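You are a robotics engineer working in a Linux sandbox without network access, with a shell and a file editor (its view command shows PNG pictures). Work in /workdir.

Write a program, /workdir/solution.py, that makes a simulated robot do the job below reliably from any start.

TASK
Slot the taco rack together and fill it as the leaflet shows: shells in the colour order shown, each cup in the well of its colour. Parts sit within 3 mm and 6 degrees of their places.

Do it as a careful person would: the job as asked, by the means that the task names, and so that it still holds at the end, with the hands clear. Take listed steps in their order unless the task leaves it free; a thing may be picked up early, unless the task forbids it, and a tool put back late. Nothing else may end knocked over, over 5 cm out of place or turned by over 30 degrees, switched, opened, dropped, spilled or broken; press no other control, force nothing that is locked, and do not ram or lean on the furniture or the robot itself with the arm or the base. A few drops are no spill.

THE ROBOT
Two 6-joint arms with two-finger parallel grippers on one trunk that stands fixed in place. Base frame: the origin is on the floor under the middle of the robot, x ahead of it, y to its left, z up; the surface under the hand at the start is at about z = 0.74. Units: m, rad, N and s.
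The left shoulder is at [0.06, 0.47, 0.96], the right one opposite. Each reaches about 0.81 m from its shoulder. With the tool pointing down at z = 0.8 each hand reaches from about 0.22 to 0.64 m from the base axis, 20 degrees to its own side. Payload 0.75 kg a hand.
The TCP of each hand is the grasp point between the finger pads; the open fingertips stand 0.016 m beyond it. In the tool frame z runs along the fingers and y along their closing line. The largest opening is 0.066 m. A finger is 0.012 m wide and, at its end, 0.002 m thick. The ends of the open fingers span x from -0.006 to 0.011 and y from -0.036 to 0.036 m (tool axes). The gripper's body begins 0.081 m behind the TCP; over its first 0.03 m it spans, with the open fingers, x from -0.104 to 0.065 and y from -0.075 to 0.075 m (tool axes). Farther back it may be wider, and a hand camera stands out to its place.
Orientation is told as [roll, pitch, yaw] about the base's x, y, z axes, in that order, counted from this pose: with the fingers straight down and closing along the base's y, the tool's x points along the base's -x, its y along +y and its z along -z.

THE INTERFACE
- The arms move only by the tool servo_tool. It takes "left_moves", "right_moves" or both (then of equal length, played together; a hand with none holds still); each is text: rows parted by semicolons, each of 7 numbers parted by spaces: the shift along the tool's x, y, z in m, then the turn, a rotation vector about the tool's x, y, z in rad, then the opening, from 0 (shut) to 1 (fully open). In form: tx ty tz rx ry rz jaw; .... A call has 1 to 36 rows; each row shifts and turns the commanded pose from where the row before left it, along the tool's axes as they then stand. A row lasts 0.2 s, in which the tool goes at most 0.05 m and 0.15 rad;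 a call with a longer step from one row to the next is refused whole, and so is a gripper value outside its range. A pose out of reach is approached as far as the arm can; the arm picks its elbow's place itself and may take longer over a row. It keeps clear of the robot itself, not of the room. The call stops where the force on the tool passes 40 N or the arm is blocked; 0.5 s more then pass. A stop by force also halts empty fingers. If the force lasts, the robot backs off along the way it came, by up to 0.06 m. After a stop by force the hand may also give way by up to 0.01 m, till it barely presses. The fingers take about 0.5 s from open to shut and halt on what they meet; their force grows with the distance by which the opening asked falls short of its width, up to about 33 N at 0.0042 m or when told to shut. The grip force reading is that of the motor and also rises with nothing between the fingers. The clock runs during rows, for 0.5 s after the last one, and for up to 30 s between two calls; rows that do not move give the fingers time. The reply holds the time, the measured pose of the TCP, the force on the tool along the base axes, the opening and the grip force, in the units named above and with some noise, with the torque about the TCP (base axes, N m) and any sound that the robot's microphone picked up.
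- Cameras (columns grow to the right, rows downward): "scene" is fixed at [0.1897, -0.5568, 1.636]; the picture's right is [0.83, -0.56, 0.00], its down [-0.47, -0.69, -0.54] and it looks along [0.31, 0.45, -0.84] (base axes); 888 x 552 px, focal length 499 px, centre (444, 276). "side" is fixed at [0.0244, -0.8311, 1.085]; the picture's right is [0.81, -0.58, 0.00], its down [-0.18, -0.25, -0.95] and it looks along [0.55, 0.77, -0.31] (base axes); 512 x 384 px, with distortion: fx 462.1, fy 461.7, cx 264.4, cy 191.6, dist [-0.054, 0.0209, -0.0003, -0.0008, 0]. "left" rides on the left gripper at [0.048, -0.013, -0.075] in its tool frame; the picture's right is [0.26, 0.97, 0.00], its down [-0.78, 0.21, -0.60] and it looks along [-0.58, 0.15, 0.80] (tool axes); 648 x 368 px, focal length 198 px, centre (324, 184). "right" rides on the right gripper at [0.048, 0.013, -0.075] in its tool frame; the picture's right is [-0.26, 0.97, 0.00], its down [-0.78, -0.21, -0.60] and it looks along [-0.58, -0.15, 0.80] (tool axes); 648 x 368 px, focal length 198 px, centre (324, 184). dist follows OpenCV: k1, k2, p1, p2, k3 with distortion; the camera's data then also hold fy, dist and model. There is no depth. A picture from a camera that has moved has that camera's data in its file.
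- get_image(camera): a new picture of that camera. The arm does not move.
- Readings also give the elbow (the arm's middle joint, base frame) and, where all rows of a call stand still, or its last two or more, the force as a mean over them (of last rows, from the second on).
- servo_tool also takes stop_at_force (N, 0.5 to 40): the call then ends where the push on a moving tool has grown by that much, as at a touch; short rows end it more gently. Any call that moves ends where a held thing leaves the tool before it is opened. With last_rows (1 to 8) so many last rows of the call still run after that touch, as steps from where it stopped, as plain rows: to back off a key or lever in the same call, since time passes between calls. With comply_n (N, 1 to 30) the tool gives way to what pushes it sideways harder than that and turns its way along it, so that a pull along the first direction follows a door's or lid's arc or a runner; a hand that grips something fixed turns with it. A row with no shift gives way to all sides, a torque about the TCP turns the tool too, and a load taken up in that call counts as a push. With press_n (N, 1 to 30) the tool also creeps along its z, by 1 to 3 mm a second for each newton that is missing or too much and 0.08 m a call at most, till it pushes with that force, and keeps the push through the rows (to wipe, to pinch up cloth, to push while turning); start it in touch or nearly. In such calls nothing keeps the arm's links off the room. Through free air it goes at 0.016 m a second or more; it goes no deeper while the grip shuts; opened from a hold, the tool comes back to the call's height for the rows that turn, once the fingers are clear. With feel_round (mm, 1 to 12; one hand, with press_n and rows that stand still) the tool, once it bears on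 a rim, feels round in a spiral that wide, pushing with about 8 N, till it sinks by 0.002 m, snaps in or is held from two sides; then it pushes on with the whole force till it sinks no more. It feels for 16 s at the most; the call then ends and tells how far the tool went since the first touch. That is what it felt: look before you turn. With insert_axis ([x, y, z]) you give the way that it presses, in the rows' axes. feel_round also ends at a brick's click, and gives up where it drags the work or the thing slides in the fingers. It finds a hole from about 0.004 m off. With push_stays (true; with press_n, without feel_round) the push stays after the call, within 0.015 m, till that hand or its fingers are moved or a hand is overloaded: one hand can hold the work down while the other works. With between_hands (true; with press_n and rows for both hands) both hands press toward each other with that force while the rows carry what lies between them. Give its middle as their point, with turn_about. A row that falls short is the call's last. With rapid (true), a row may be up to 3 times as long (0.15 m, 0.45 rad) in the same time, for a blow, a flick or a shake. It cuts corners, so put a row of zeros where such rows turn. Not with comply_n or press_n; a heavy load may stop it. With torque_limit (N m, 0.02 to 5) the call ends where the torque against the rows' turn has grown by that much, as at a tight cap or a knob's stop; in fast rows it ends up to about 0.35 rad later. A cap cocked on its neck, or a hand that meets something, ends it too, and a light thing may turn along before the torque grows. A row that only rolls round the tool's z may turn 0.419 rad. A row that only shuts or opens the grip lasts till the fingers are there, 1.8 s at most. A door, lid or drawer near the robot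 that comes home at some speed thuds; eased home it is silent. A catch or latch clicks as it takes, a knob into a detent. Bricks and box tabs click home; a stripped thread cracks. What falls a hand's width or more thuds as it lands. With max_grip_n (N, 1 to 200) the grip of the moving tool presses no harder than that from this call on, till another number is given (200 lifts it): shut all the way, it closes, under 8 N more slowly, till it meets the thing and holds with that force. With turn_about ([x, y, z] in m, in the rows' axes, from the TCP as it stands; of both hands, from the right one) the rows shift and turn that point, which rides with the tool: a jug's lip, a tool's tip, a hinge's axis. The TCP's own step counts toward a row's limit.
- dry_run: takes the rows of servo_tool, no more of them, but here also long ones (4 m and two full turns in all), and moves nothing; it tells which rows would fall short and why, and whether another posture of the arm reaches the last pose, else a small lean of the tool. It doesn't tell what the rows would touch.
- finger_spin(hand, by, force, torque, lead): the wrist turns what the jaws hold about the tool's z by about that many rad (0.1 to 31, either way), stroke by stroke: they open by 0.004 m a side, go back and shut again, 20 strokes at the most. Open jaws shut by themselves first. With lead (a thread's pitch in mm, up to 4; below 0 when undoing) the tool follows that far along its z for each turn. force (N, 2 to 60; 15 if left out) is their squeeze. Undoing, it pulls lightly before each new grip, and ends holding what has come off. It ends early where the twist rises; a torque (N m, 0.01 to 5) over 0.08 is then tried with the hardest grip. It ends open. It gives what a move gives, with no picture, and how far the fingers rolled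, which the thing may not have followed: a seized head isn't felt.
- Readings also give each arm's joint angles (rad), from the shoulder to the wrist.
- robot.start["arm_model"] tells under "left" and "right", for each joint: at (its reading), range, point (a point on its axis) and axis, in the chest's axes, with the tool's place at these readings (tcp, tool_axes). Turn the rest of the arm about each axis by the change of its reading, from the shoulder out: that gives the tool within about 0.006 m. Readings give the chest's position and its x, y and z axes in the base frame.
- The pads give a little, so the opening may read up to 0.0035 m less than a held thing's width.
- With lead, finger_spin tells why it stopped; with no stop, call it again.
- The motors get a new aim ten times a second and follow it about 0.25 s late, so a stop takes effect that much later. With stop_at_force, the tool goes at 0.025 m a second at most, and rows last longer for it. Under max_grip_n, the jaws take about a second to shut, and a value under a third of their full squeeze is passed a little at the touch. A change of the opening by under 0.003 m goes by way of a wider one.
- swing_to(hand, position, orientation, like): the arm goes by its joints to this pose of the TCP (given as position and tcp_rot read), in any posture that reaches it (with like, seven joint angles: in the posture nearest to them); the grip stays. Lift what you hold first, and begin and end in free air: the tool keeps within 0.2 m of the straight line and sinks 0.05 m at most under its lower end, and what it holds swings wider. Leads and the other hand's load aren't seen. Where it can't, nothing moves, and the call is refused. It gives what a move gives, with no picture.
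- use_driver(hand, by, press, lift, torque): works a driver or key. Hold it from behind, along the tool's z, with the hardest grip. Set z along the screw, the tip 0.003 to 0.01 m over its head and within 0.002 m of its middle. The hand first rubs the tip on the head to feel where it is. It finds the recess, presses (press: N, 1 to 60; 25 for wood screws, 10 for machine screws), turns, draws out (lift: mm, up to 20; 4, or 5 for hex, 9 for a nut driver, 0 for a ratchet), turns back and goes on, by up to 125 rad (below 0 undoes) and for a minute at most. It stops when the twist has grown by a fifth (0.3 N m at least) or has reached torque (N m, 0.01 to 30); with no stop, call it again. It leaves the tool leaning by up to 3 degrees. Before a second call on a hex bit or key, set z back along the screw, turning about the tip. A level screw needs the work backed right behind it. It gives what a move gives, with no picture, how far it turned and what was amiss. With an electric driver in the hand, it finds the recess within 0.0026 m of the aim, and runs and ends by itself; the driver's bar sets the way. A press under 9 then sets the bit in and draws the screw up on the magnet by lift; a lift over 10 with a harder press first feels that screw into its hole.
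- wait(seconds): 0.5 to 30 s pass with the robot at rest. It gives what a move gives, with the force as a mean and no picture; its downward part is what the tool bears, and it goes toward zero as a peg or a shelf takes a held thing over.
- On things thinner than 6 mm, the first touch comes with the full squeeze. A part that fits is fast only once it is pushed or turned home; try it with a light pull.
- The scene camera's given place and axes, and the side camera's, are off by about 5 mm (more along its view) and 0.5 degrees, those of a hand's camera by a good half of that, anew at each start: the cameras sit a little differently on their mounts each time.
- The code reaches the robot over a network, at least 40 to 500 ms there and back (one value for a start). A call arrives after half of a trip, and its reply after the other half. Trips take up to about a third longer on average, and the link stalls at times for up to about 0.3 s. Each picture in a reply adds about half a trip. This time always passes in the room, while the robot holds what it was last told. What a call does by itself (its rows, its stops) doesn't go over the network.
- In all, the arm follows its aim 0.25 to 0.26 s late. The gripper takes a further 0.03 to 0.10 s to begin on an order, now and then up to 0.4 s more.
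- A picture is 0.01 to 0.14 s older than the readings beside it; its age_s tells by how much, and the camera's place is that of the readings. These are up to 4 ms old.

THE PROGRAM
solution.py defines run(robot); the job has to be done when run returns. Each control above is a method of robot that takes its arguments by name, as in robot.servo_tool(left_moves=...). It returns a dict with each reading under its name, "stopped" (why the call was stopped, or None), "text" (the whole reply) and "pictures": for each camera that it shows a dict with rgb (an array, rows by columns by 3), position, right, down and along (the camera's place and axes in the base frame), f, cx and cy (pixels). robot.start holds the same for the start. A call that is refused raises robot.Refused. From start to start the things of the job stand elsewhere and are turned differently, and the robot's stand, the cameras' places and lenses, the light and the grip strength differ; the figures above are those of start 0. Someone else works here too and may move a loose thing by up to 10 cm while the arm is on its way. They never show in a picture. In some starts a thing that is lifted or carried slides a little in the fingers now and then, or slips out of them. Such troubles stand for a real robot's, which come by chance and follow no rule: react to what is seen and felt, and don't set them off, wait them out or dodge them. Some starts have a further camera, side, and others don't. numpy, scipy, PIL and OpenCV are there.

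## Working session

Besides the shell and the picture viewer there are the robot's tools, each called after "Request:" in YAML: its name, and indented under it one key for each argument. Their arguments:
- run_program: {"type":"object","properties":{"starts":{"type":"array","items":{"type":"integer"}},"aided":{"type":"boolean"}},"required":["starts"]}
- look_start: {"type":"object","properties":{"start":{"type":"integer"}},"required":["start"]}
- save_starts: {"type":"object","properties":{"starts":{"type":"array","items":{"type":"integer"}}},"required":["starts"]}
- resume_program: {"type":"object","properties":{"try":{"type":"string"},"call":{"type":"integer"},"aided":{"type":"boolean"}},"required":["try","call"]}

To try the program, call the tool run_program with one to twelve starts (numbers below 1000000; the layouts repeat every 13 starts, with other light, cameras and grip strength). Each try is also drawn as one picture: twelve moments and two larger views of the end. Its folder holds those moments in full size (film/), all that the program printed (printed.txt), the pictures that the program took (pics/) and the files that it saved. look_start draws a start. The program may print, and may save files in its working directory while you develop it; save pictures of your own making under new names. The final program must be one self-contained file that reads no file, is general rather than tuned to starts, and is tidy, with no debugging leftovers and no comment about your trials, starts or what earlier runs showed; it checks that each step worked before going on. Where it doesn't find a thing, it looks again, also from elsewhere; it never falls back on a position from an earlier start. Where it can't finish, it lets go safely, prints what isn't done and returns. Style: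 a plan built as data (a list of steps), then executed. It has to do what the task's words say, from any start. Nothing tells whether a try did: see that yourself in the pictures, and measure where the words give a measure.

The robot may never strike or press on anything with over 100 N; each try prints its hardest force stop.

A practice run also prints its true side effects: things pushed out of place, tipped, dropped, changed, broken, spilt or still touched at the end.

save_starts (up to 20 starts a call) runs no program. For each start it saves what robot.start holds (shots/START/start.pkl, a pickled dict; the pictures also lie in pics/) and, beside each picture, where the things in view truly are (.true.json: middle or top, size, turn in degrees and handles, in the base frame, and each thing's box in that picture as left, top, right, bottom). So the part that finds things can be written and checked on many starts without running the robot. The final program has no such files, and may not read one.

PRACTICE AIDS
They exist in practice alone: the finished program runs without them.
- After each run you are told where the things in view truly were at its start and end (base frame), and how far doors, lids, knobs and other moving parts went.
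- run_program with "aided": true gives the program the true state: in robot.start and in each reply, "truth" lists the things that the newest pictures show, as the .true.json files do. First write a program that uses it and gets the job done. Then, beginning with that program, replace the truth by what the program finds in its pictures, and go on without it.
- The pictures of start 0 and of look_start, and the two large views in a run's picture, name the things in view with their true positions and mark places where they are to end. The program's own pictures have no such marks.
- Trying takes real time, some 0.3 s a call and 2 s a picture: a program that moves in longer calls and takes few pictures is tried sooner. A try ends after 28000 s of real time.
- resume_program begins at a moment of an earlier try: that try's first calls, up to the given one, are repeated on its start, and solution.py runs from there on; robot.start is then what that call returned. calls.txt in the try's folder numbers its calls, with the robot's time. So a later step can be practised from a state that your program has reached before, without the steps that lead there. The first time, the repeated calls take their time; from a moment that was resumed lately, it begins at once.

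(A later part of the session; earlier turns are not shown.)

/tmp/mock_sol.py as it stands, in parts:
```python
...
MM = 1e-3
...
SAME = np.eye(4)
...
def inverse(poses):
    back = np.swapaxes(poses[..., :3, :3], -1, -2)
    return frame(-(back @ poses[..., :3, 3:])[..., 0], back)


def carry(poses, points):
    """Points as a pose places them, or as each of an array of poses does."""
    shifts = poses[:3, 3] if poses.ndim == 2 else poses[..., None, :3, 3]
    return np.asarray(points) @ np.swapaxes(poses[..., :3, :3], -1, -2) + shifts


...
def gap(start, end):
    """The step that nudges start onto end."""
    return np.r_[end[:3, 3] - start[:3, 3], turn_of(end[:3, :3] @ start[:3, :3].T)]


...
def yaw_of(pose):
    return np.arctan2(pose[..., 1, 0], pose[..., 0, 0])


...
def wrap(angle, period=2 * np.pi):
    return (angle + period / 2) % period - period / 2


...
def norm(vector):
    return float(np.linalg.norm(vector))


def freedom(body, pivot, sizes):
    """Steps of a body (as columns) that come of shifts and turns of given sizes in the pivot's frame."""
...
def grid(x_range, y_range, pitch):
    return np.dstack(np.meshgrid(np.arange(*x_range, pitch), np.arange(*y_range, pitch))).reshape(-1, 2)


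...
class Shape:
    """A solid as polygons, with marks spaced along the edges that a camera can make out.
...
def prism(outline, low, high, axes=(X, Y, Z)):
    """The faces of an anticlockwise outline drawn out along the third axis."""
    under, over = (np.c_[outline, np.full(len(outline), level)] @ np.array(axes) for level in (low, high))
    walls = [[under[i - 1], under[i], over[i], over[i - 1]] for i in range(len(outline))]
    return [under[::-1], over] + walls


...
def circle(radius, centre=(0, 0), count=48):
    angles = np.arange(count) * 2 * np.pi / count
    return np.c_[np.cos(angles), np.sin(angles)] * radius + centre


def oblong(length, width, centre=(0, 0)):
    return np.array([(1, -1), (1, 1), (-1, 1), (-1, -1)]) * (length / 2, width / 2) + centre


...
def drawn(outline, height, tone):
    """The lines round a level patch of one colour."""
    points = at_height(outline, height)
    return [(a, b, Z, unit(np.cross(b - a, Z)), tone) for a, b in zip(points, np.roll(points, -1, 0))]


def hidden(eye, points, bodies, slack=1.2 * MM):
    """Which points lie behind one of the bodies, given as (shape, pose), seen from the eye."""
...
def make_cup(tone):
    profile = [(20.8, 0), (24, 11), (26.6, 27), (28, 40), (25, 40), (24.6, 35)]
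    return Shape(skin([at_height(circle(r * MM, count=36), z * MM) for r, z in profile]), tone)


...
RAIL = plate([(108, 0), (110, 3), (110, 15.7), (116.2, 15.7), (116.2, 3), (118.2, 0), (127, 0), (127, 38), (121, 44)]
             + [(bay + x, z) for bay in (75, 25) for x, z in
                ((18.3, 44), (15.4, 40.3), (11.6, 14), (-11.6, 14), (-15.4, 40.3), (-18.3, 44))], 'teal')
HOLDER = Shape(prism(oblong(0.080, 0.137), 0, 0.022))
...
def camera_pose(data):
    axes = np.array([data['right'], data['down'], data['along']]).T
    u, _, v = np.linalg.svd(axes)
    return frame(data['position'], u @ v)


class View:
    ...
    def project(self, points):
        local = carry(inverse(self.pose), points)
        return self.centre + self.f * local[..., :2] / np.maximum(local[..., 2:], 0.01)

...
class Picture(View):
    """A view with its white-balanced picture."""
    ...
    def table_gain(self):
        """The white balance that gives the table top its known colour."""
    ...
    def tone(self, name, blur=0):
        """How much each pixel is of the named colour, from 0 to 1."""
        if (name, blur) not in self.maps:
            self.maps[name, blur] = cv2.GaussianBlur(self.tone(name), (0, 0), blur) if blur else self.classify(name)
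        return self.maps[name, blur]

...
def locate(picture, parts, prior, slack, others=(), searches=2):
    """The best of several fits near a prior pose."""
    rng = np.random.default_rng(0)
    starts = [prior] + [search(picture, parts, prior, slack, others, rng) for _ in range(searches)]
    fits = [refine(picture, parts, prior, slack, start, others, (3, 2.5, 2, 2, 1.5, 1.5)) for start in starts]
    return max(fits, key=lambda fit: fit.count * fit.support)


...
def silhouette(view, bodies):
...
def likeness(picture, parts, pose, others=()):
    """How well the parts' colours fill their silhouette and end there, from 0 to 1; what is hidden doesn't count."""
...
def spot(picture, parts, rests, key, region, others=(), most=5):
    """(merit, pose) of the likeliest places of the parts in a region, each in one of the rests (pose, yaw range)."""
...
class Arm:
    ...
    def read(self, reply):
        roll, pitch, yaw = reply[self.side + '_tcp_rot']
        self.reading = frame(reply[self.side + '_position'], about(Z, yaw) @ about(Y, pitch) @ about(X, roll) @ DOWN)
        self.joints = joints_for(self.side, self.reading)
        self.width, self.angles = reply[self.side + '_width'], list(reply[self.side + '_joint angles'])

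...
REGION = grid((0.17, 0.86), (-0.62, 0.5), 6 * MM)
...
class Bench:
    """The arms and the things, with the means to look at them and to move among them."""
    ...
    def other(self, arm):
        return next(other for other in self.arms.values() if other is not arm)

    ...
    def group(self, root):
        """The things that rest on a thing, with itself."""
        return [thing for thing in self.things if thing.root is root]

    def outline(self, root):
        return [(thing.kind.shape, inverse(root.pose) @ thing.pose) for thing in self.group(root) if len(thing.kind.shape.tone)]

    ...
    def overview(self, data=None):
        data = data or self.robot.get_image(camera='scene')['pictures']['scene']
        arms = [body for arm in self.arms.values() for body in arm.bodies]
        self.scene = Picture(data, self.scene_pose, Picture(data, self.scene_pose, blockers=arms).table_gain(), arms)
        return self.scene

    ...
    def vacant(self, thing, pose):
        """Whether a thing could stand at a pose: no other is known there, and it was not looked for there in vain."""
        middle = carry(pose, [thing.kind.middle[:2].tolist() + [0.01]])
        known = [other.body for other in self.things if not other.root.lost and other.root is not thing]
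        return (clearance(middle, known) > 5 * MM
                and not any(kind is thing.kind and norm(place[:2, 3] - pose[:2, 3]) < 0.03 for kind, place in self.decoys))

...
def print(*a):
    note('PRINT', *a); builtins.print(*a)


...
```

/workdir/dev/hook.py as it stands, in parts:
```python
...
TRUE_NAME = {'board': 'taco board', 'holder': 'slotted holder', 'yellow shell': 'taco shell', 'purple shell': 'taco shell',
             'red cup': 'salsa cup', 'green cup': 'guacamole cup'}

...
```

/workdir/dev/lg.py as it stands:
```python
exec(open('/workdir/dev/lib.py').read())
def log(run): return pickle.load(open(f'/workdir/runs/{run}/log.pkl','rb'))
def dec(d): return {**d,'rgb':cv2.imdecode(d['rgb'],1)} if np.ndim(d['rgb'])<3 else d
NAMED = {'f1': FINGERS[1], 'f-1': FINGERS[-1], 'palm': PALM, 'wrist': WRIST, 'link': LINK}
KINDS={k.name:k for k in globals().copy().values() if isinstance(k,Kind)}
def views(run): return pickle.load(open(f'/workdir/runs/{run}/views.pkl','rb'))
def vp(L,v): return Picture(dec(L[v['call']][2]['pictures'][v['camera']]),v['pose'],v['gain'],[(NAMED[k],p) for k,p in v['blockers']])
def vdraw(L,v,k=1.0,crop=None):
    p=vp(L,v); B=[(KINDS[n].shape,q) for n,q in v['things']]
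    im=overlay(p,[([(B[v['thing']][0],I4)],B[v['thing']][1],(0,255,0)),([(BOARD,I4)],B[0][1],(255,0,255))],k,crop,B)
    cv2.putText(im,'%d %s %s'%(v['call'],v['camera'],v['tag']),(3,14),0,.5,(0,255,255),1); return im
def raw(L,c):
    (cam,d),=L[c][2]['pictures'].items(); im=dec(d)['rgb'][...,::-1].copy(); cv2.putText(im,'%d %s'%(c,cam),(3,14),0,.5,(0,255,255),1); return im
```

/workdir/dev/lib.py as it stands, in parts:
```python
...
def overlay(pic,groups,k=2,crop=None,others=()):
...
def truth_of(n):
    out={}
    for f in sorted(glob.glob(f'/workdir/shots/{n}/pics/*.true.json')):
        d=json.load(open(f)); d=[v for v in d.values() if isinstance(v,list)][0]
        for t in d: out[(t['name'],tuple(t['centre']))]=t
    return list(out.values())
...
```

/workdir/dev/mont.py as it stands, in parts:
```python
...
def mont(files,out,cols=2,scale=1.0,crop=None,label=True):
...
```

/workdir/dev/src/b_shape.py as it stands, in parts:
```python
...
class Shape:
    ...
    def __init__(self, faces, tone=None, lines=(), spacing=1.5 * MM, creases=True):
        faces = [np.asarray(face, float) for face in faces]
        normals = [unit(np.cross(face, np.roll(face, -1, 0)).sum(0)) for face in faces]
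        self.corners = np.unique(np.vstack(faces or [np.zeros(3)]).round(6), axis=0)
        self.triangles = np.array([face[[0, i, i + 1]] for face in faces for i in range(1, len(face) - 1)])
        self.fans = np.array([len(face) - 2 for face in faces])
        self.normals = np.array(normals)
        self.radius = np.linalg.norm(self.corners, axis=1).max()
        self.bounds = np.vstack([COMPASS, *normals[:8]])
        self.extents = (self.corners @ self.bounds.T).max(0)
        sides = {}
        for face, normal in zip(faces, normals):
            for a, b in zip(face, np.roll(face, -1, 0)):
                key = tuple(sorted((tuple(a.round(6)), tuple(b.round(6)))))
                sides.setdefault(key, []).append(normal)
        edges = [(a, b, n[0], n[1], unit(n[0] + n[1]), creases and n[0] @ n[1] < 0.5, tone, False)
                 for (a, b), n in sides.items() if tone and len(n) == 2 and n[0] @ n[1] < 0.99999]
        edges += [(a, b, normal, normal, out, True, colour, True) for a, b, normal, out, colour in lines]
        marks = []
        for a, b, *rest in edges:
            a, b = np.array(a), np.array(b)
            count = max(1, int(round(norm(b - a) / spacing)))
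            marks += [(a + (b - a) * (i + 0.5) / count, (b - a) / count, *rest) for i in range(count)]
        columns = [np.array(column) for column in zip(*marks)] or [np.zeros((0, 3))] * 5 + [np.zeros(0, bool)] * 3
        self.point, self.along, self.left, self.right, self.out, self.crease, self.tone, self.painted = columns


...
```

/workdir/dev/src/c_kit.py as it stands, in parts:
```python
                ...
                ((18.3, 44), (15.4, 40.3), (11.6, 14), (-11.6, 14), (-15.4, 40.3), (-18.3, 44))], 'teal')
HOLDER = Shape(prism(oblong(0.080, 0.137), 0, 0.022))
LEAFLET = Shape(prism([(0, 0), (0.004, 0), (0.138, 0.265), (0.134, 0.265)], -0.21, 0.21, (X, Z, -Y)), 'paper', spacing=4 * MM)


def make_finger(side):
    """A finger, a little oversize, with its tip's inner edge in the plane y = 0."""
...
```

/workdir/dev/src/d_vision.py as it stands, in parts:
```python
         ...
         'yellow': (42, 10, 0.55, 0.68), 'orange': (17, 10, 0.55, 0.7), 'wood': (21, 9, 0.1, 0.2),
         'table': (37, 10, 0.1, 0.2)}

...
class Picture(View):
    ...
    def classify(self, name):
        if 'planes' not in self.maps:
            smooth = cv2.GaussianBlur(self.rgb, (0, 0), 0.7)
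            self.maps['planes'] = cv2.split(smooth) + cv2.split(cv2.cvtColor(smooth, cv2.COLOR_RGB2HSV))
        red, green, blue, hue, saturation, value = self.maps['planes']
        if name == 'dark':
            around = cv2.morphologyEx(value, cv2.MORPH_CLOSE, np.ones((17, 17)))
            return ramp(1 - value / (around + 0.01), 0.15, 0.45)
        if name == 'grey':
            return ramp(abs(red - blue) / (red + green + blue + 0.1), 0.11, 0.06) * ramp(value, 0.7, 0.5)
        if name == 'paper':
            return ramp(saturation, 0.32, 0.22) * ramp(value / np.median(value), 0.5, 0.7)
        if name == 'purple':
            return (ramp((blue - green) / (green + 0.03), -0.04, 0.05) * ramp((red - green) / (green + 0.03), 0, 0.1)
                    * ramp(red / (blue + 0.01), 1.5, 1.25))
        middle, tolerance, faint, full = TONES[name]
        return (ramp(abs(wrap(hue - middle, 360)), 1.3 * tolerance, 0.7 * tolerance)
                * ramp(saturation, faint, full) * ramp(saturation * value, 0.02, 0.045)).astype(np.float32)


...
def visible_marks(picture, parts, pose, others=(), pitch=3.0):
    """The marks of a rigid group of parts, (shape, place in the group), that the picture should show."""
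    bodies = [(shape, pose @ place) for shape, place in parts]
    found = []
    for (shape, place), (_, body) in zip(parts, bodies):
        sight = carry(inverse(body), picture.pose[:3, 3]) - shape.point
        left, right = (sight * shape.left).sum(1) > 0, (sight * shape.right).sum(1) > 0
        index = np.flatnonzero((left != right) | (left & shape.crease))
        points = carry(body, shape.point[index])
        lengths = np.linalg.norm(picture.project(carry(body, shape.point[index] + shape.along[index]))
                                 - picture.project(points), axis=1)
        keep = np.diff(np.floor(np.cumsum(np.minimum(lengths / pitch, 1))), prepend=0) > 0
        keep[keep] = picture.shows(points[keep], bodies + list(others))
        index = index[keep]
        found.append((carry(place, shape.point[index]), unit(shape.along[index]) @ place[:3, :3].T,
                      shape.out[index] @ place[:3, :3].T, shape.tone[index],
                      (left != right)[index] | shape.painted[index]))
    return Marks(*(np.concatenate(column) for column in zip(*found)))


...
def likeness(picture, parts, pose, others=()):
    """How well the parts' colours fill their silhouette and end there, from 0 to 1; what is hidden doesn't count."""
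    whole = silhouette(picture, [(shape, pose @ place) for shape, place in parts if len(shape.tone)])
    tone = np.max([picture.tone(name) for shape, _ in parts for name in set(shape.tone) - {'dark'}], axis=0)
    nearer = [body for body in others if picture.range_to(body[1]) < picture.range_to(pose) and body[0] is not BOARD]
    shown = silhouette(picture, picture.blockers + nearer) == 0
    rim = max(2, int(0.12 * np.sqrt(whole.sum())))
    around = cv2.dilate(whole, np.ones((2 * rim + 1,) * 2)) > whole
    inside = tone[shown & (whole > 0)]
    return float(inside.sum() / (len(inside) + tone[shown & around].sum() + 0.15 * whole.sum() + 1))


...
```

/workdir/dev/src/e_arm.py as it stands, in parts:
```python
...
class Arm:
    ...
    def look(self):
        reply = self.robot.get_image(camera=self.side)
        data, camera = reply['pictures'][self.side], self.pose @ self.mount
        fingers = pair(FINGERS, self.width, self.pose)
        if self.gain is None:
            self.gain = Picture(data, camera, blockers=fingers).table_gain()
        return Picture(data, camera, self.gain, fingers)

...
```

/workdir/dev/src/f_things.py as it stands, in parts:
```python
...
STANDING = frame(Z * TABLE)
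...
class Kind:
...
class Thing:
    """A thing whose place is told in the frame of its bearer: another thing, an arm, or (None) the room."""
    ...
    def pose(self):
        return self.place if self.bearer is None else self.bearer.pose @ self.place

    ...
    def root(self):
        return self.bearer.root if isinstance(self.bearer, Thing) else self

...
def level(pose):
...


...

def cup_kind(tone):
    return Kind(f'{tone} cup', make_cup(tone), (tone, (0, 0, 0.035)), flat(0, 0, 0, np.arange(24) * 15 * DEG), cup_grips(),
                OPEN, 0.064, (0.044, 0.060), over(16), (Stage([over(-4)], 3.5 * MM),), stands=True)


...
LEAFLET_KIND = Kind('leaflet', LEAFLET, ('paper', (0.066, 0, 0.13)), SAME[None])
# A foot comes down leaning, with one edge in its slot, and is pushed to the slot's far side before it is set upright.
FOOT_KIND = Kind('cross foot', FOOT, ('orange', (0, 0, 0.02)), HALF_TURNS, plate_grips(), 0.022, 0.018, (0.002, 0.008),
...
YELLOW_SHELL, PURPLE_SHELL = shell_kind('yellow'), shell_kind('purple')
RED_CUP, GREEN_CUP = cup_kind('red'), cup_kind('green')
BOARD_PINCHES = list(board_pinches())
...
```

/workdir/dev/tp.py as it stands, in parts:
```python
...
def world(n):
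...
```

View /workdir/dev/v/a.png

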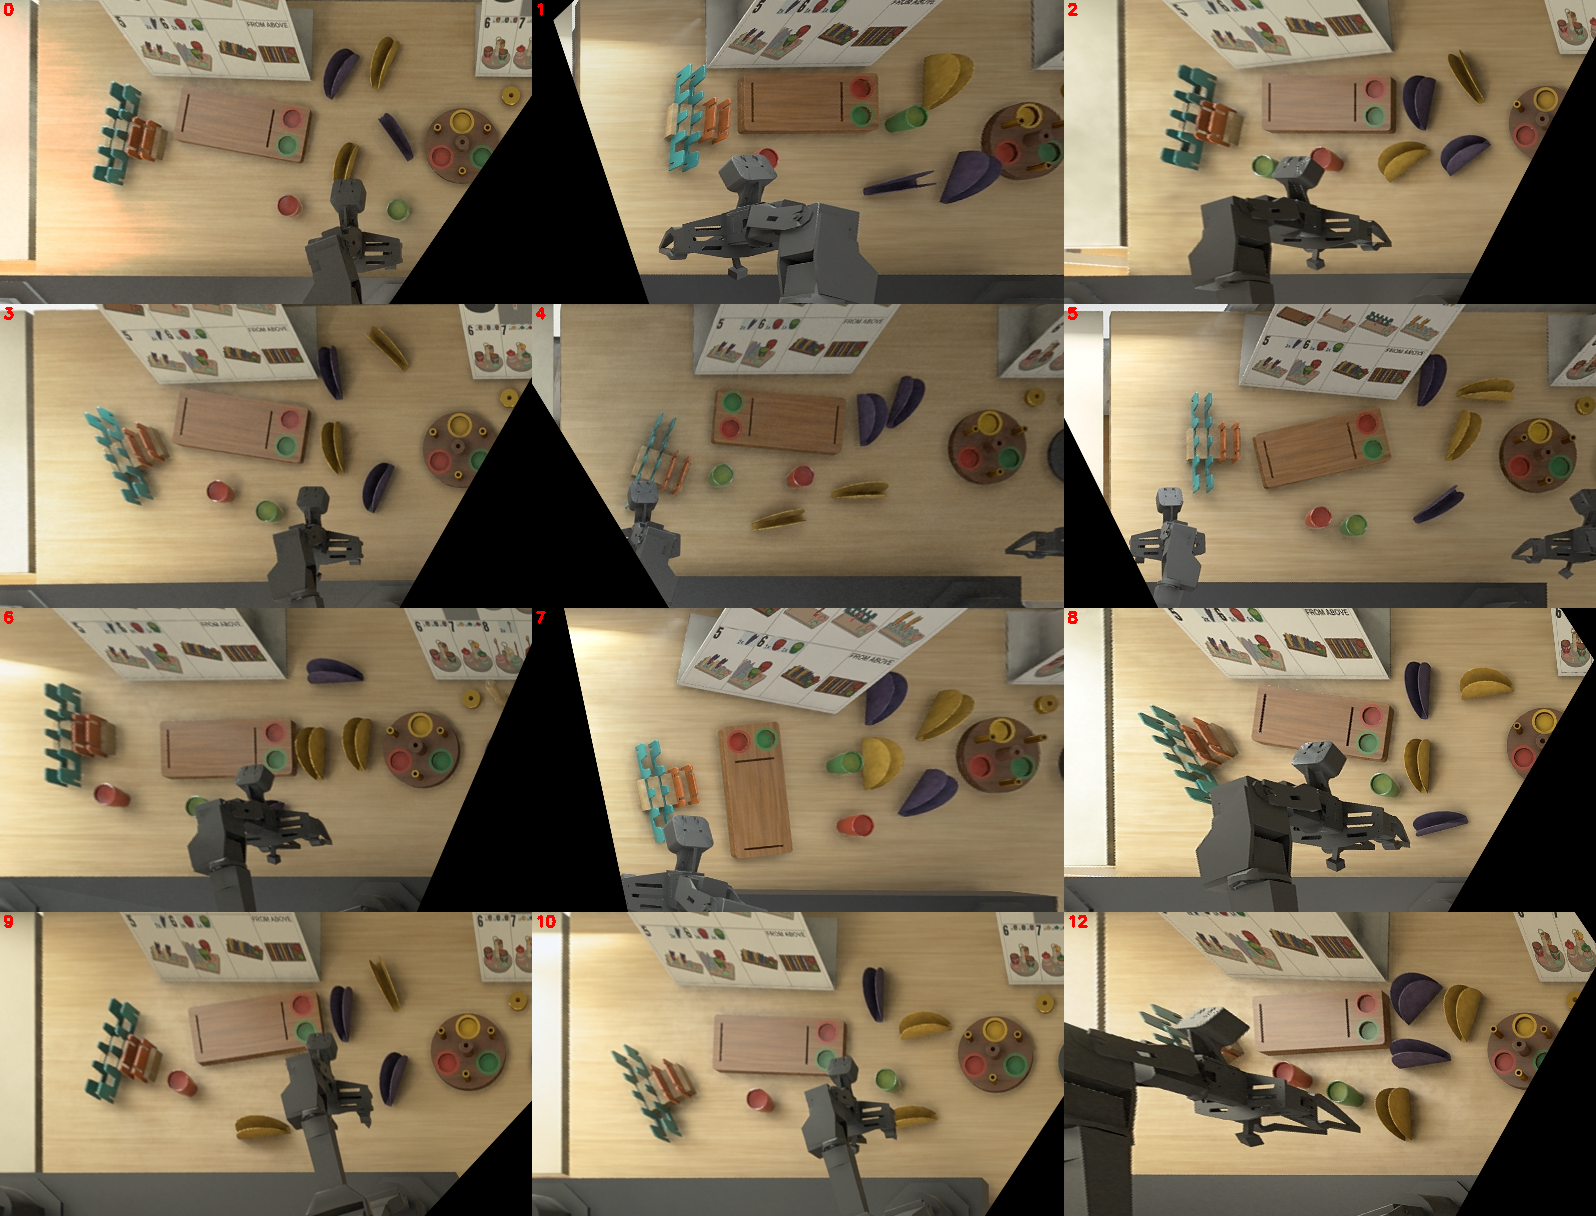

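```bash
cd /workdir/dev && export OMP_NUM_THREADS=1 OPENBLAS_NUM_THREADS=1 && cat > /tmp/a.py <<'E'
exec(open('/workdir/dev/lg.py').read())
for n in range(13):
    print(n,[(t['name'],t['centre'],t['yaw']) for t in truth_of(n) if t['name'] in('turntable',) or (t['centre'][1]>-.8 and t['name'] in ('salsa pot','carousel foot'))])
print([t for t in truth_of(0) if t['name'] in('turntable','salsa cup')])
ims=[]
for n in [0,1,2,3,4,5,6,7,8,9,10,12]:
    L=log(f'009_start{n}')
    cs=[i for i,(nm,k,r) in enumerate(L) if nm=='get_image' and k['camera']=='scene']
    r=L[cs[0]][2]; d=dec(r['pictures']['scene']); P=camera_pose(d); p=Picture(d,P,Picture(d,P).table_gain())
    t=[t for t in truth_of(n) if t['name']=='salsa cup'][0]
    c=p.project(np.array([t['centre']]))[0].astype(int); s=np.s_[max(c[1]-32,0):c[1]+32,max(c[0]-32,0):c[0]+32]
    a=(np.clip(p.rgb[s][...,::-1],0,1)**.8*255).astype(np.uint8); b=(np.dstack([p.tone('wood')[s],p.tone('table')[s]*.4,p.tone('red')[s]])*255).astype(np.uint8)
    im=cv2.resize(np.hstack([a,b]),(384,192),interpolation=cv2.INTER_CUBIC); cv2.putText(im,str(n),(3,14),0,.5,(0,0,0),2); ims.append(im)
mont(ims,'/workdir/dev/v/a.png',3)
E
python /tmp/a.py
```

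```text
0 []
1 []
2 []
3 [('turntable', [0.525, -0.615, 0.759], -90.0)]
4 []
5 []
6 []
7 []
8 []
9 []
10 []
11 []
12 []
[{'name': 'salsa cup', 'centre': [0.358, -0.17, 0.76], 'size': [0.056, 0.056, 0.04], 'yaw': -60.0, 'tilt': 0, 'foot_top_z': [0.74, 0.78], 'box': [178, 223, 212, 256]}]
```

View /workdir/dev/v/a.png

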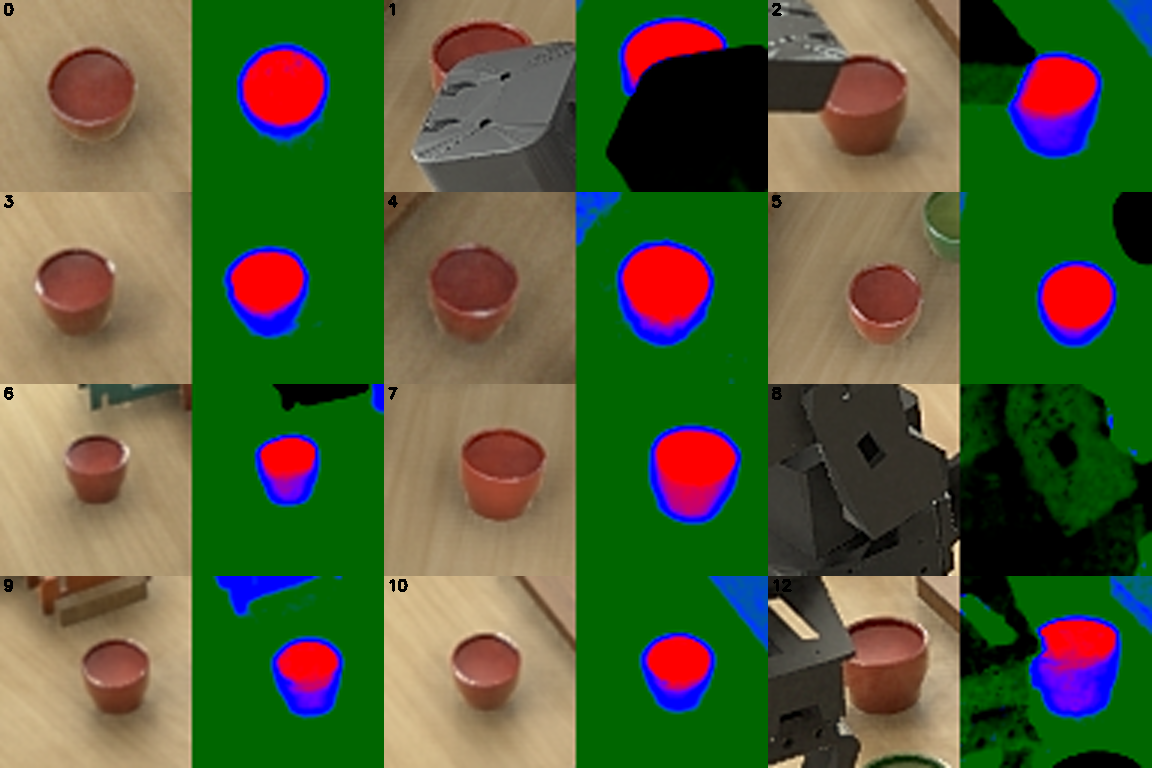

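```bash
cd /workdir/dev && export OMP_NUM_THREADS=1 OPENBLAS_NUM_THREADS=1 && cat > /tmp/a.py <<'E'
exec(open('/workdir/dev/lg.py').read())
print([t for t in truth_of(3) if t['name'] in('turntable',)])
E
python /tmp/a.py; grep -h "cand red\|cand holder\|cand leaflet" ../runs/009_start{0,3,6,9,10}/notes.txt | cut -c1-170 | head -40
```

```text
[{'name': 'turntable', 'centre': [0.525, -0.615, 0.759], 'size': [0.194, 0.194, 0.038], 'yaw': -90.0, 'tilt': 0, 'foot_top_z': [0.74, 0.778], 'box': [328, 120, 391, 146]}]
[5 11s]   cand holder 0.44 [53 24] T[-1 -7  0] y-0 t0 | 0.21 [49 26] T[-46  13   0] y10 t0
[5 11s]   cand leaflet 0.55 [70 -1] T? | 0.48 [67 -2] T? | 0.42 [71  2] T?
[5 11s]   cand red cup 0.65 [ 35 -17] T[-6 -1  0] y0 t0
[8 42s]   cand holder 0.44 [53 24] T[-2 -7  0] y-0 t0 | 0.26 [49 26] T[-46  13   0] y10 t0 | 0.24 [52 17] T[ 2 78  0] y0 t0
[8 42s]   cand leaflet 0.56 [70 -1] T? | 0.43 [70  2] T? | 0.34 [ 56 -10] T?
[5 10s]   cand holder 0.46 [51 24] T[-17   9   0] y1 t0 | 0.28 [46 22] T[-68   7   0] y-2 t0 | 0.25 [52 21] T[-17 -25   0] y0 t0
[5 10s]   cand leaflet 0.61 [70 -2] T? | 0.47 [70  1] T? | 0.40 [62 -7] T?
[5 10s]   cand red cup 0.35 [41  3] T[-7 24  0] y-0 t0 | 0.23 [40  0] T[-12   0   0] y-0 t0
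[8 42s]   cand holder 0.44 [51 24] T[-18   7   0] y2 t0 | 0.30 [46 21] T[-66   9   0] y3 t0 | 0.24 [52 20] T[-19 -28   0] y2 t0
[8 42s]   cand red cup 0.53 [41  3] T[-8 24  0] y-0 t0
[5 10s]   cand holder 0.43 [55 37] T[2 9 0] y0 t0 | 0.24 [60 37] T[51 10  0] y-1 t0
[5 10s]   cand leaflet 0.56 [72  6] T? | 0.45 [75  7] T? | 0.37 [58 -4] T?
[5 10s]   cand red cup 0.32 [40 29] T[ 6 11  0] y-0 t0 | 0.30 [41 32] T[13 42  0] y-0 t0
[8 40s]   cand holder 0.39 [55 37] T? | 0.23 [61 37] T?
[8 40s]   cand red cup 
[12 61s]   cand red cup 
[14 65s]   cand red cup 
[16 69s]   cand red cup 0.34 [ 58 -14] T[  76 -449    0] y-0 t0 | 0.26 [ 61 -13] T[ 213 -405    0] y-0 t0
[18 73s]   cand red cup 0.35 [45 33] T[61 35  0] y-0 t0 | 0.31 [46 36] T[63 83  0] y-0 t0 | 0.26 [ 52 -16] T[  16 -453    0] y-0 t0
[21 82s]   cand red cup 0.28 [41 32] T[14 41  0] y-0 t0
[24 90s]   cand red cup 0.21 [ 57 -12] T[ 177 -398    0] y-0 t0
[28 101s]   cand red cup 
[30 105s]   cand red cup 
[32 109s]   cand red cup 0.32 [ 58 -14] T[ 180 -419    0] y-0 t0 | 0.24 [ 46 -44] T[-115 -707    0] y-0 t0 | 0.21 [ 60 -12] T[ 103 -433    0] y-0 t0
[34 113s]   cand red cup 0.33 [46 36] T[82 64  0] y-0 t0
[37 122s]   cand red cup 0.32 [41 32] T[13 42  0] y-0 t0
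[40 130s]   cand red cup 
[44 141s]   cand red cup 
[46 145s]   cand red cup 
[48 148s]   cand red cup 0.33 [ 58 -14] T[ 182 -417    0] y-0 t0 | 0.26 [ 61 -13] T[ 213 -404    0] y-0 t0 | 0.20 [ 46 -44] T[  58 -714    0] y-0 t0
[50 152s]   cand red cup 0.37 [45 33] T[51 48  0] y-0 t0 | 0.34 [46 36] T[82 65  0] y-0 t0 | 0.23 [ 52 -16] T[  19 -452    0] y-0 t0
[53 162s]   cand red cup 0.28 [41 32] T[13 43  0] y-0 t0
[56 170s]   cand red cup 0.21 [ 58 -12] T[ 184 -398    0] y-0 t0
[60 181s]   cand red cup 
[62 185s]   cand red cup 
[64 188s]   cand red cup 0.33 [ 58 -14] T[  74 -450    0] y-0 t0 | 0.23 [ 46 -44] T[-117 -706    0] y-0 t0 | 0.22 [ 60 -12] T[ 102 -433    0] y-0 t0
[66 192s]   cand red cup 0.34 [46 37] T[87 71  0] y-0 t0
[69 202s]   cand red cup 0.28 [41 32] T[13 43  0] y-0 t0
[72 210s]   cand red cup 
[76 221s]   cand red cup 
```

```bash
cd /workdir/dev && export OMP_NUM_THREADS=1 OPENBLAS_NUM_THREADS=1 && cp -r src src_009 && cat > /tmp/ed.py <<'E'
def ed(f,*pairs):
    p='/workdir/dev/'+(f if '/' in f or f.endswith('.py') else 'src/'+{'a':'a_geo','b':'b_shape','c':'c_kit','d':'d_vision','e':'e_arm','f':'f_things','g':'g_plan','h':'h_bench','i':'i_job'}[f]+'.py')
    s=open(p).read()
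    for a,b in zip(pairs[::2],pairs[1::2]):
        if isinstance(a,tuple):
            assert s.count(a[0])==1,(f,a[0],s.count(a[0])); i=s.index(a[0]); j=s.index(a[1],i+1) if a[1] else len(s); s=s[:i]+b+s[j:]
        else:
            assert s.count(a)==1,(f,a,s.count(a)); s=s.replace(a,b)
    open(p,'w').write(s)
E
cp /tmp/ed.py ed.py; cat > /tmp/a.py <<'E'
exec(open('/workdir/dev/ed.py').read())
ed('b',"        self.corners = np.unique(","        self.colour = tone\n        self.corners = np.unique(")
ed('c',"HOLDER = Shape(prism(oblong(0.080, 0.137), 0, 0.022))\n","""HOLDER = Shape(prism(oblong(0.080, 0.137), 0, 0.022))
TURNTABLE = Shape(prism(circle(0.097), 0, 0.014) + [face for centre in circle(0.08, count=8)
                                                    for face in prism(oblong(MM, MM, centre), 0.014, 0.038)],
                  lines=drawn(circle(0.097), 0.014, 'wood'))
""")
ed('d',"""         'table': (37, 10, 0.1, 0.2)}""","""         'table': (37, 10, 0.1, 0.2), 'brick': (9, 12, 0.46, 0.58)}""",
"""        if name == 'paper':""","""        if name == 'salsa':
            return np.maximum(self.tone('red'), self.tone('brick'))
        if name == 'paper':""",
"""    for (shape, place), (_, body) in zip(parts, bodies):
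        sight = carry(inverse(body), picture.pose[:3, 3]) - shape.point
""","""    eye = picture.pose[:3, 3]
    for (shape, place), (_, body) in zip(parts, bodies):
        sight = carry(inverse(body), eye) - shape.point
""",
"""        index = index[keep]
""","""        alike = [other for other in (*bodies, *others) if other[0].colour == shape.colour and other[1] is not body]
        if shape.colour and alike:
            keep[keep] = ~hidden(eye, 3 * carry(body, (shape.point + MM * shape.out)[index[keep]]) - 2 * eye, alike)
        index = index[keep]
""",
"""    shown = silhouette(picture, picture.blockers + nearer) == 0
""","""    plain = [(shape, pose @ place) for shape, place in parts if not len(shape.tone)]
    shown = silhouette(picture, picture.blockers + nearer + plain) == 0
""")
ed('f',"""def cup_kind(tone):
    return Kind(f'{tone} cup', make_cup(tone), (tone""","""def cup_kind(tone, glaze):
    return Kind(f'{tone} cup', make_cup(glaze), (tone""",
"cup_kind('red'), cup_kind('green')","cup_kind('red', 'salsa'), cup_kind('green', 'green')",
"# A foot comes down","TURNTABLE_KIND = Kind('turntable', TURNTABLE, ('wood', (0, 0.088, 0.014)), SAME[None])\n# A foot comes down")
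E
python /tmp/a.py && cat > vb.py <<'E'
"""scene-picture benchmark: true and false merits for each kind"""
exec(open('/workdir/dev/lg.py').read())
exec(open('/workdir/dev/tp.py').read().split("if __name__")[0].split('\n',1)[1])
class R: pass
def bench(n,run):
    L=log(f'{run}_start{n}'); cs=[i for i,(nm,k,r) in enumerate(L) if nm=='get_image' and k['camera']=='scene']
    rob=R(); rob.start={**L[0][2],'pictures':{c:dec(d) for c,d in L[0][2]['pictures'].items()}}; b=Bench(rob)
    for a in b.arms.values(): a.read(L[cs[0]-1][2])
    return b,b.overview(dec(L[cs[0]][2]['pictures']['scene']))
if __name__=='__main__':
  for n in map(int,sys.argv[1:]):
    b,p=bench(n,'009'); B,H,_,P=world(n%13); out=[]; t0=time.time()
    tt=Thing(TURNTABLE_KIND)
    c=spot(p,[(TURNTABLE,SAME)],[(STANDING,(0,.01))],tt.kind.key,grid((.3,.8),(-.7,-.2),6*MM),[],3)
    out.append('TT '+' '.join('%.2f%s'%(m,(q[:2,3]*100).round().astype(int)) for m,q in sorted(c,key=lambda o:-o[0])[:2]))
    for th,tr in [(b.board,[B]),(b.holder,[H]),(b.parts[4],P[4:8]),(b.parts[6],P[4:8]),(b.parts[8],[P[8]]),(b.parts[9],[P[9]])]:
        kind=th.kind; others=[o.body for o in b.things if not o.root.lost and o.root is not th]
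        c=spot(p,b.outline(th) if th is not b.holder else [(t.kind.shape,inverse(th.pose)@t.pose) for t in b.group(th)],[(STANDING,(0,2*np.pi/len(kind.twins)))],kind.key,REGION,others,5 if kind.stands else 3)
        c=sorted([(m,level(q)) for m,q in c if b.vacant(th,level(q))],key=lambda o:-o[0])
        ok=lambda q:any(norm(q[:2,3]-t.pose[:2,3])<.035 and (len(kind.twins)>2 or abs(wrap(yaw_of(q)-yaw_of(t.pose),2*np.pi/len(kind.twins)))<.3) for t in tr)
        g=[m for m,q in c if ok(q)]; f=[(m,q) for m,q in c if not ok(q)]
        out.append('%s %s/%s'%(kind.name[:3],','.join('%.2f'%m for m in g[:1+('shell' in kind.name)]),'%.2f%s'%(f[0][0],(f[0][1][:2,3]*100).round().astype(int) if f[0][0]>.35 else '') if f else '-'))
        if th in(b.board,b.holder) and g: th.place,th.lost=c[0][1],False
    print(n,' | '.join(out),'%.0fs'%(time.time()-t0),flush=True)
E
(python vb.py 0 1 2 3 4 5 > /tmp/o1 2>&1 & python vb.py 6 7 8 9 10 12 > /tmp/o2 2>&1; wait); cat /tmp/o1 /tmp/o2
```

```text
0 TT 0.69[ 52 -61] 0.39[ 47 -68] | boa 0.84/0.44[ 47 -69] | hol 0.46/0.24 | yel 0.80,0.78/0.49[ 70 -40] | pur 0.70,0.69/0.42[ 72 -32] | red 0.70/0.73[ 48 -56] | gre 0.60/0.44[44 30] 11s
1 TT 0.48[ 52 -67] 0.24[ 50 -61] | boa 0.82/- | hol 0.71/0.31 | yel 0.89/0.36[ 72 -47] | pur 0.86,0.00/0.46[ 41 -50] | red 0.32/0.56[ 49 -61] | gre 0.84/0.18 16s
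2 TT 0.65[ 57 -67] 0.51[ 53 -74] | boa 0.82/0.45[ 43 -69] | hol 0.46/0.25 | yel 0.81,0.75/0.28 | pur 0.74,0.71/0.28 | red 0.72/0.64[ 53 -62] | gre 0.00/0.23 14s
3 TT 0.63[ 52 -61] 0.42[ 47 -68] | boa 0.85/0.41[ 45 -69] | hol 0.48/0.23 | yel 0.82,0.72/0.54[ 49 -29] | pur 0.73,0.72/0.44[ 70 -28] | red 0.57/0.69[ 48 -56] | gre 0.00/0.36[40 23] 15s
4 TT 0.55[ 52 -59] 0.25[ 46 -64] | boa 0.82/- | hol 0.51/0.26 | yel 0.62,0.62/0.52[ 40 -23] | pur 0.74,0.72/0.53[ 59 -34] | red 0.61/0.56[ 48 -53] | gre 0.66/0.54[ 49 -62] 14s
5 TT 0.54[ 50 -64] 0.32[ 45 -71] | boa 0.80/0.52[51 -8] | hol 0.66/0.41[48 21] | yel 0.78,0.77/0.54[ 66 -47] | pur 0.67,0.65/0.32 | red 0.62/0.65[ 47 -58] | gre 0.73/0.09 12s
6 TT 0.51[ 52 -51] 0.25[ 47 -57] | boa 0.77/0.33 | hol 0.39/0.21 | yel 0.84,0.82/0.39[ 57 -37] | pur 0.78/0.50[ 72 -31] | red 0.64/0.64[ 49 -46] | gre /0.59[ 49 -57] 16s
7 TT 0.51[ 51 -61] 0.28[ 45 -58] | boa 0.74/0.26 | hol 0.69/0.39[37 24] | yel 0.86,0.85/0.40[ 60 -48] | pur 0.84,0.63/0.45[ 40 -40] | red 0.87/0.51[ 48 -54] | gre 0.83/0.15 13s
8 TT 0.59[ 54 -66] 0.40[ 48 -72] | boa 0.79/0.46[ 39 -68] | hol 0.42/0.19 | yel 0.85,0.83/0.36[ 72 -52] | pur 0.85,0.81/0.43[ 65 -35] | red /0.63[ 50 -62] | gre 0.29/0.15 14s
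9 TT 0.52[ 53 -63] 0.24[ 50 -63] | boa 0.76/0.25 | hol 0.35/0.21 | yel 0.79,0.68/0.45[ 75 -40] | pur 0.68,0.58/0.40[ 50 -45] | red 0.66/0.61[ 49 -58] | gre /0.34 13s
10 TT 0.52[ 52 -62] 0.13[ 48 -69] | boa 0.77/0.23 | hol 0.13/0.08 | yel 0.81,0.81/- | pur 0.65,0.29/0.30 | red 0.57/0.63[ 49 -57] | gre 0.39/0.37[36 26] 12s
12 TT 0.70[ 53 -61] 0.54[ 49 -68] | boa 0.68/0.39[ 49 -69] | hol /0.06 | yel 0.85,0.74/0.32 | pur 0.77,0.77/0.37[ 54 -34] | red 0.00/0.56[ 49 -57] | gre 0.57/0.32 11s
```

```bash
cd /workdir/dev && export OMP_NUM_THREADS=1 OPENBLAS_NUM_THREADS=1 && cat > /tmp/a.py <<'E'
exec(open('/workdir/dev/vb.py').read().split("if __name__=='__main__':\n  for")[0])
ims=[]
for n in (0,6,9,10):
    b,p=bench(n,'009'); B,H,_,P=world(n); th=b.holder; parts=[(t.kind.shape,inverse(th.pose)@t.pose) for t in b.group(th)]
    f=locate(p,parts,H.pose,freedom(H.pose,H.pose,[.012,.012,.004,.01,.01,.03]),searches=3)
    print(n,f.support,f.count,likeness(p,parts,f.pose),gap(H.pose,f.pose)*1e3)
    c=p.project(H.pose[None,:3,3])[0].astype(int); cr=(c[0]-65,c[1]-50,c[0]+65,c[1]+40); s=np.s_[cr[1]:cr[3],cr[0]:cr[2]]
    t=(np.dstack([p.tone('teal')[s],p.tone('table')[s]*.4,p.tone('orange')[s]])*255).astype(np.uint8)
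    ims+=[overlay(p,[],3.5,cr),overlay(p,[(parts,f.pose,(0,255,0))],3.5,cr),cv2.resize(t,None,fx=3.5,fy=3.5)]
mont(ims,'/workdir/dev/v/a.png',3)
E
python /tmp/a.py
```

```text
0 0.6463414634146342 106 0.32685828503596115 [-2.   -4.61 -2.69  2.95 -0.63  2.2 ]
6 0.6470588235294118 88 0.23846360424707091 [ 1.86  9.31  0.9   1.86 -0.93  3.81]
9 0.60625 97 0.2089606360081793 [  3.42 -19.52  -2.29   1.14  -0.95  10.48]
10 0.2436548223350254 48 0.049843065273426905 [-0.15 -4.   -0.54  2.12  2.17  7.49]
```

View /workdir/dev/v/a.png

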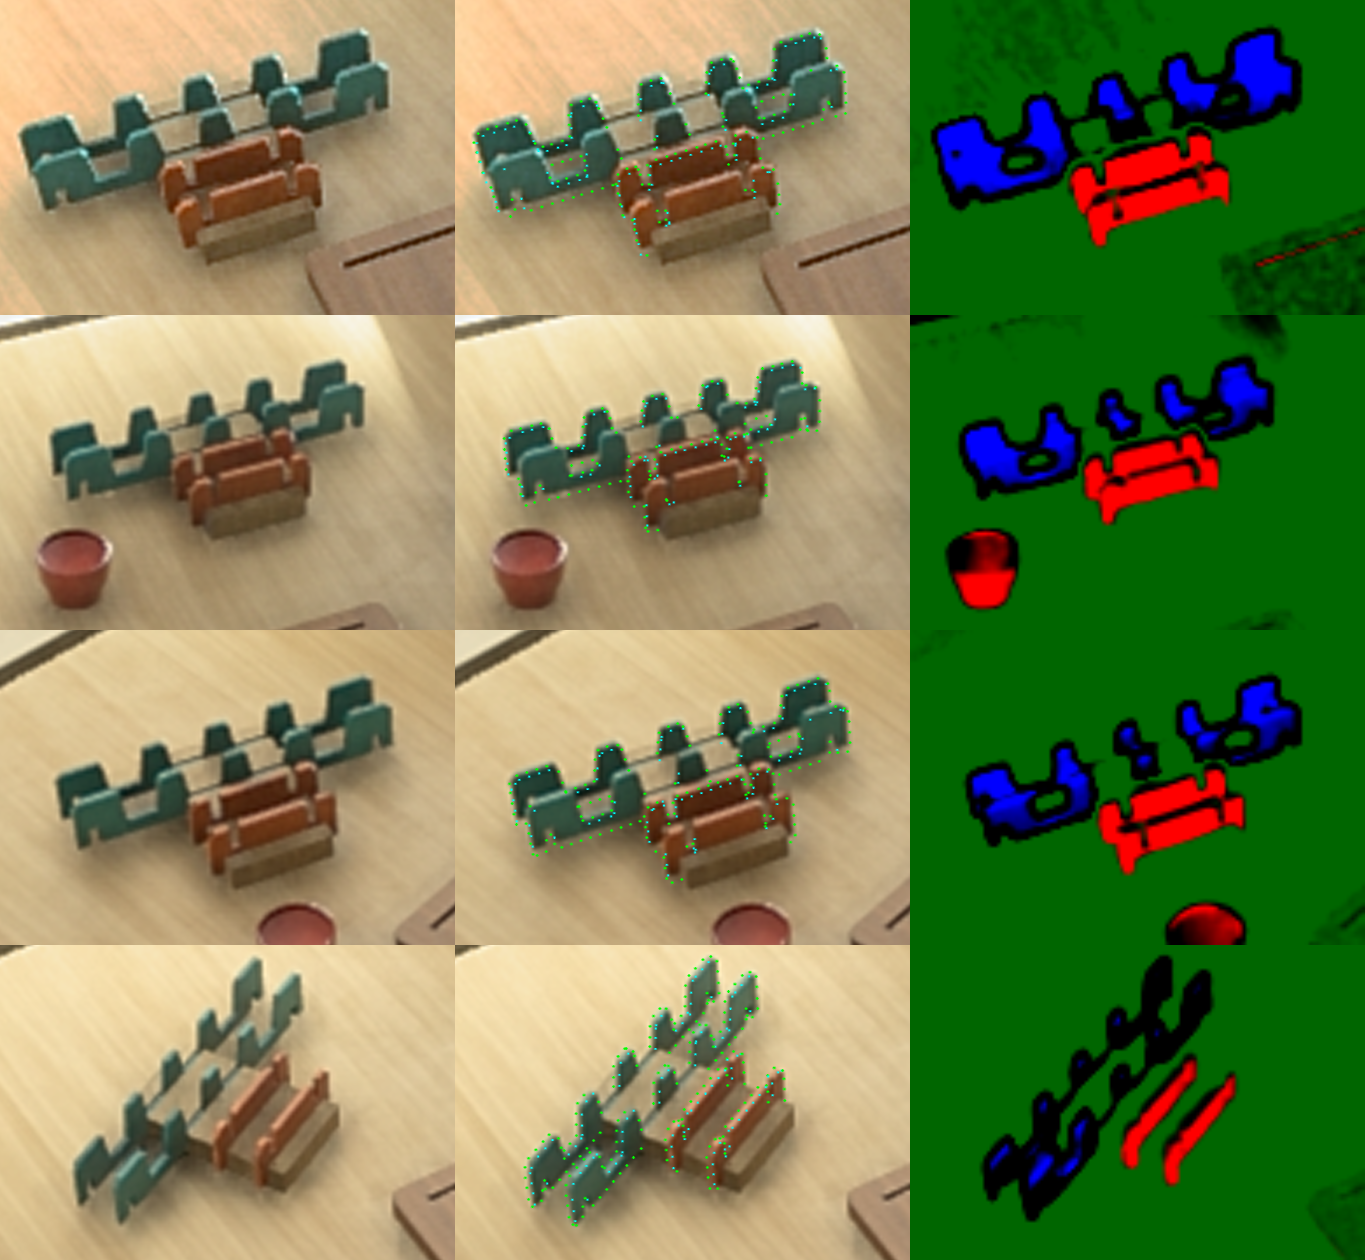

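```bash
cd /workdir/dev && export OMP_NUM_THREADS=1 OPENBLAS_NUM_THREADS=1 && cat > /tmp/a.py <<'E'
exec(open('/workdir/dev/vb.py').read().split("if __name__=='__main__':\n  for")[0])
def st(p,mask):
    c=cv2.GaussianBlur(p.rgb,(0,0),.7)[mask]; r,g,b=c.T
    return '%s %s'%(np.percentile((g-r)/(g+.03),[10,50,90]),np.percentile((b-r)/(g+.03),[10,50,90]))
for n in (0,6,9,10,4):
    b,p=bench(n,'009'); B,H,_,P=world(n); th=b.holder; parts=[(t.kind.shape,inverse(th.pose)@t.pose) for t in b.group(th)]
    f=locate(p,parts,H.pose,freedom(H.pose,H.pose,[.012,.012,.004,.01,.01,.03]),searches=3)
    m=silhouette(p,[(s,f.pose@q) for s,q in parts if s is RAIL])>silhouette(p,[(HOLDER,f.pose)]); m=cv2.erode(m.astype(np.uint8),np.ones((3,3)))>0
    print(n,'rail',st(p,m))
    L=log(f'009_start{n}'); V=views(f'009_start{n}')
    for v in V[:6:5]:
        q=vp(L,v); m=cv2.erode(silhouette(q,q.blockers[:2]),np.ones((25,25)))>0; print('   finger',st(q,m))
E
python /tmp/a.py
```

```text
0 rail [-0.08  0.26  0.42] [-0.32  0.07  0.29]
   finger [-0.14 -0.01  0.04] [-0.35 -0.07  0.01]
   finger [-0.07 -0.    0.02] [-0.22 -0.09 -0.04]
6 rail [-0.11  0.2   0.37] [-0.36 -0.01  0.21]
   finger [-0.14 -0.01  0.04] [-0.33 -0.1  -0.01]
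   finger [-0.03  0.03  0.05] [-0.17 -0.05 -0.  ]
9 rail [-0.12  0.21  0.42] [-0.39 -0.02  0.21]
   finger [-0.21 -0.06 -0.02] [-0.5  -0.21 -0.13]
   finger [-0.13 -0.04 -0.  ] [-0.31 -0.17 -0.05]
10 rail [-0.06  0.13  0.25] [-0.31 -0.1   0.06]
   finger [-0.08 -0.03  0.  ] [-0.24 -0.15 -0.08]
4 rail [0.   0.07 0.38] [-0.06  0.07  0.33]
   finger [-0.18 -0.04  0.02] [-0.39 -0.13 -0.02]
   finger [-0.14 -0.04  0.02] [-0.34 -0.19 -0.03]
```

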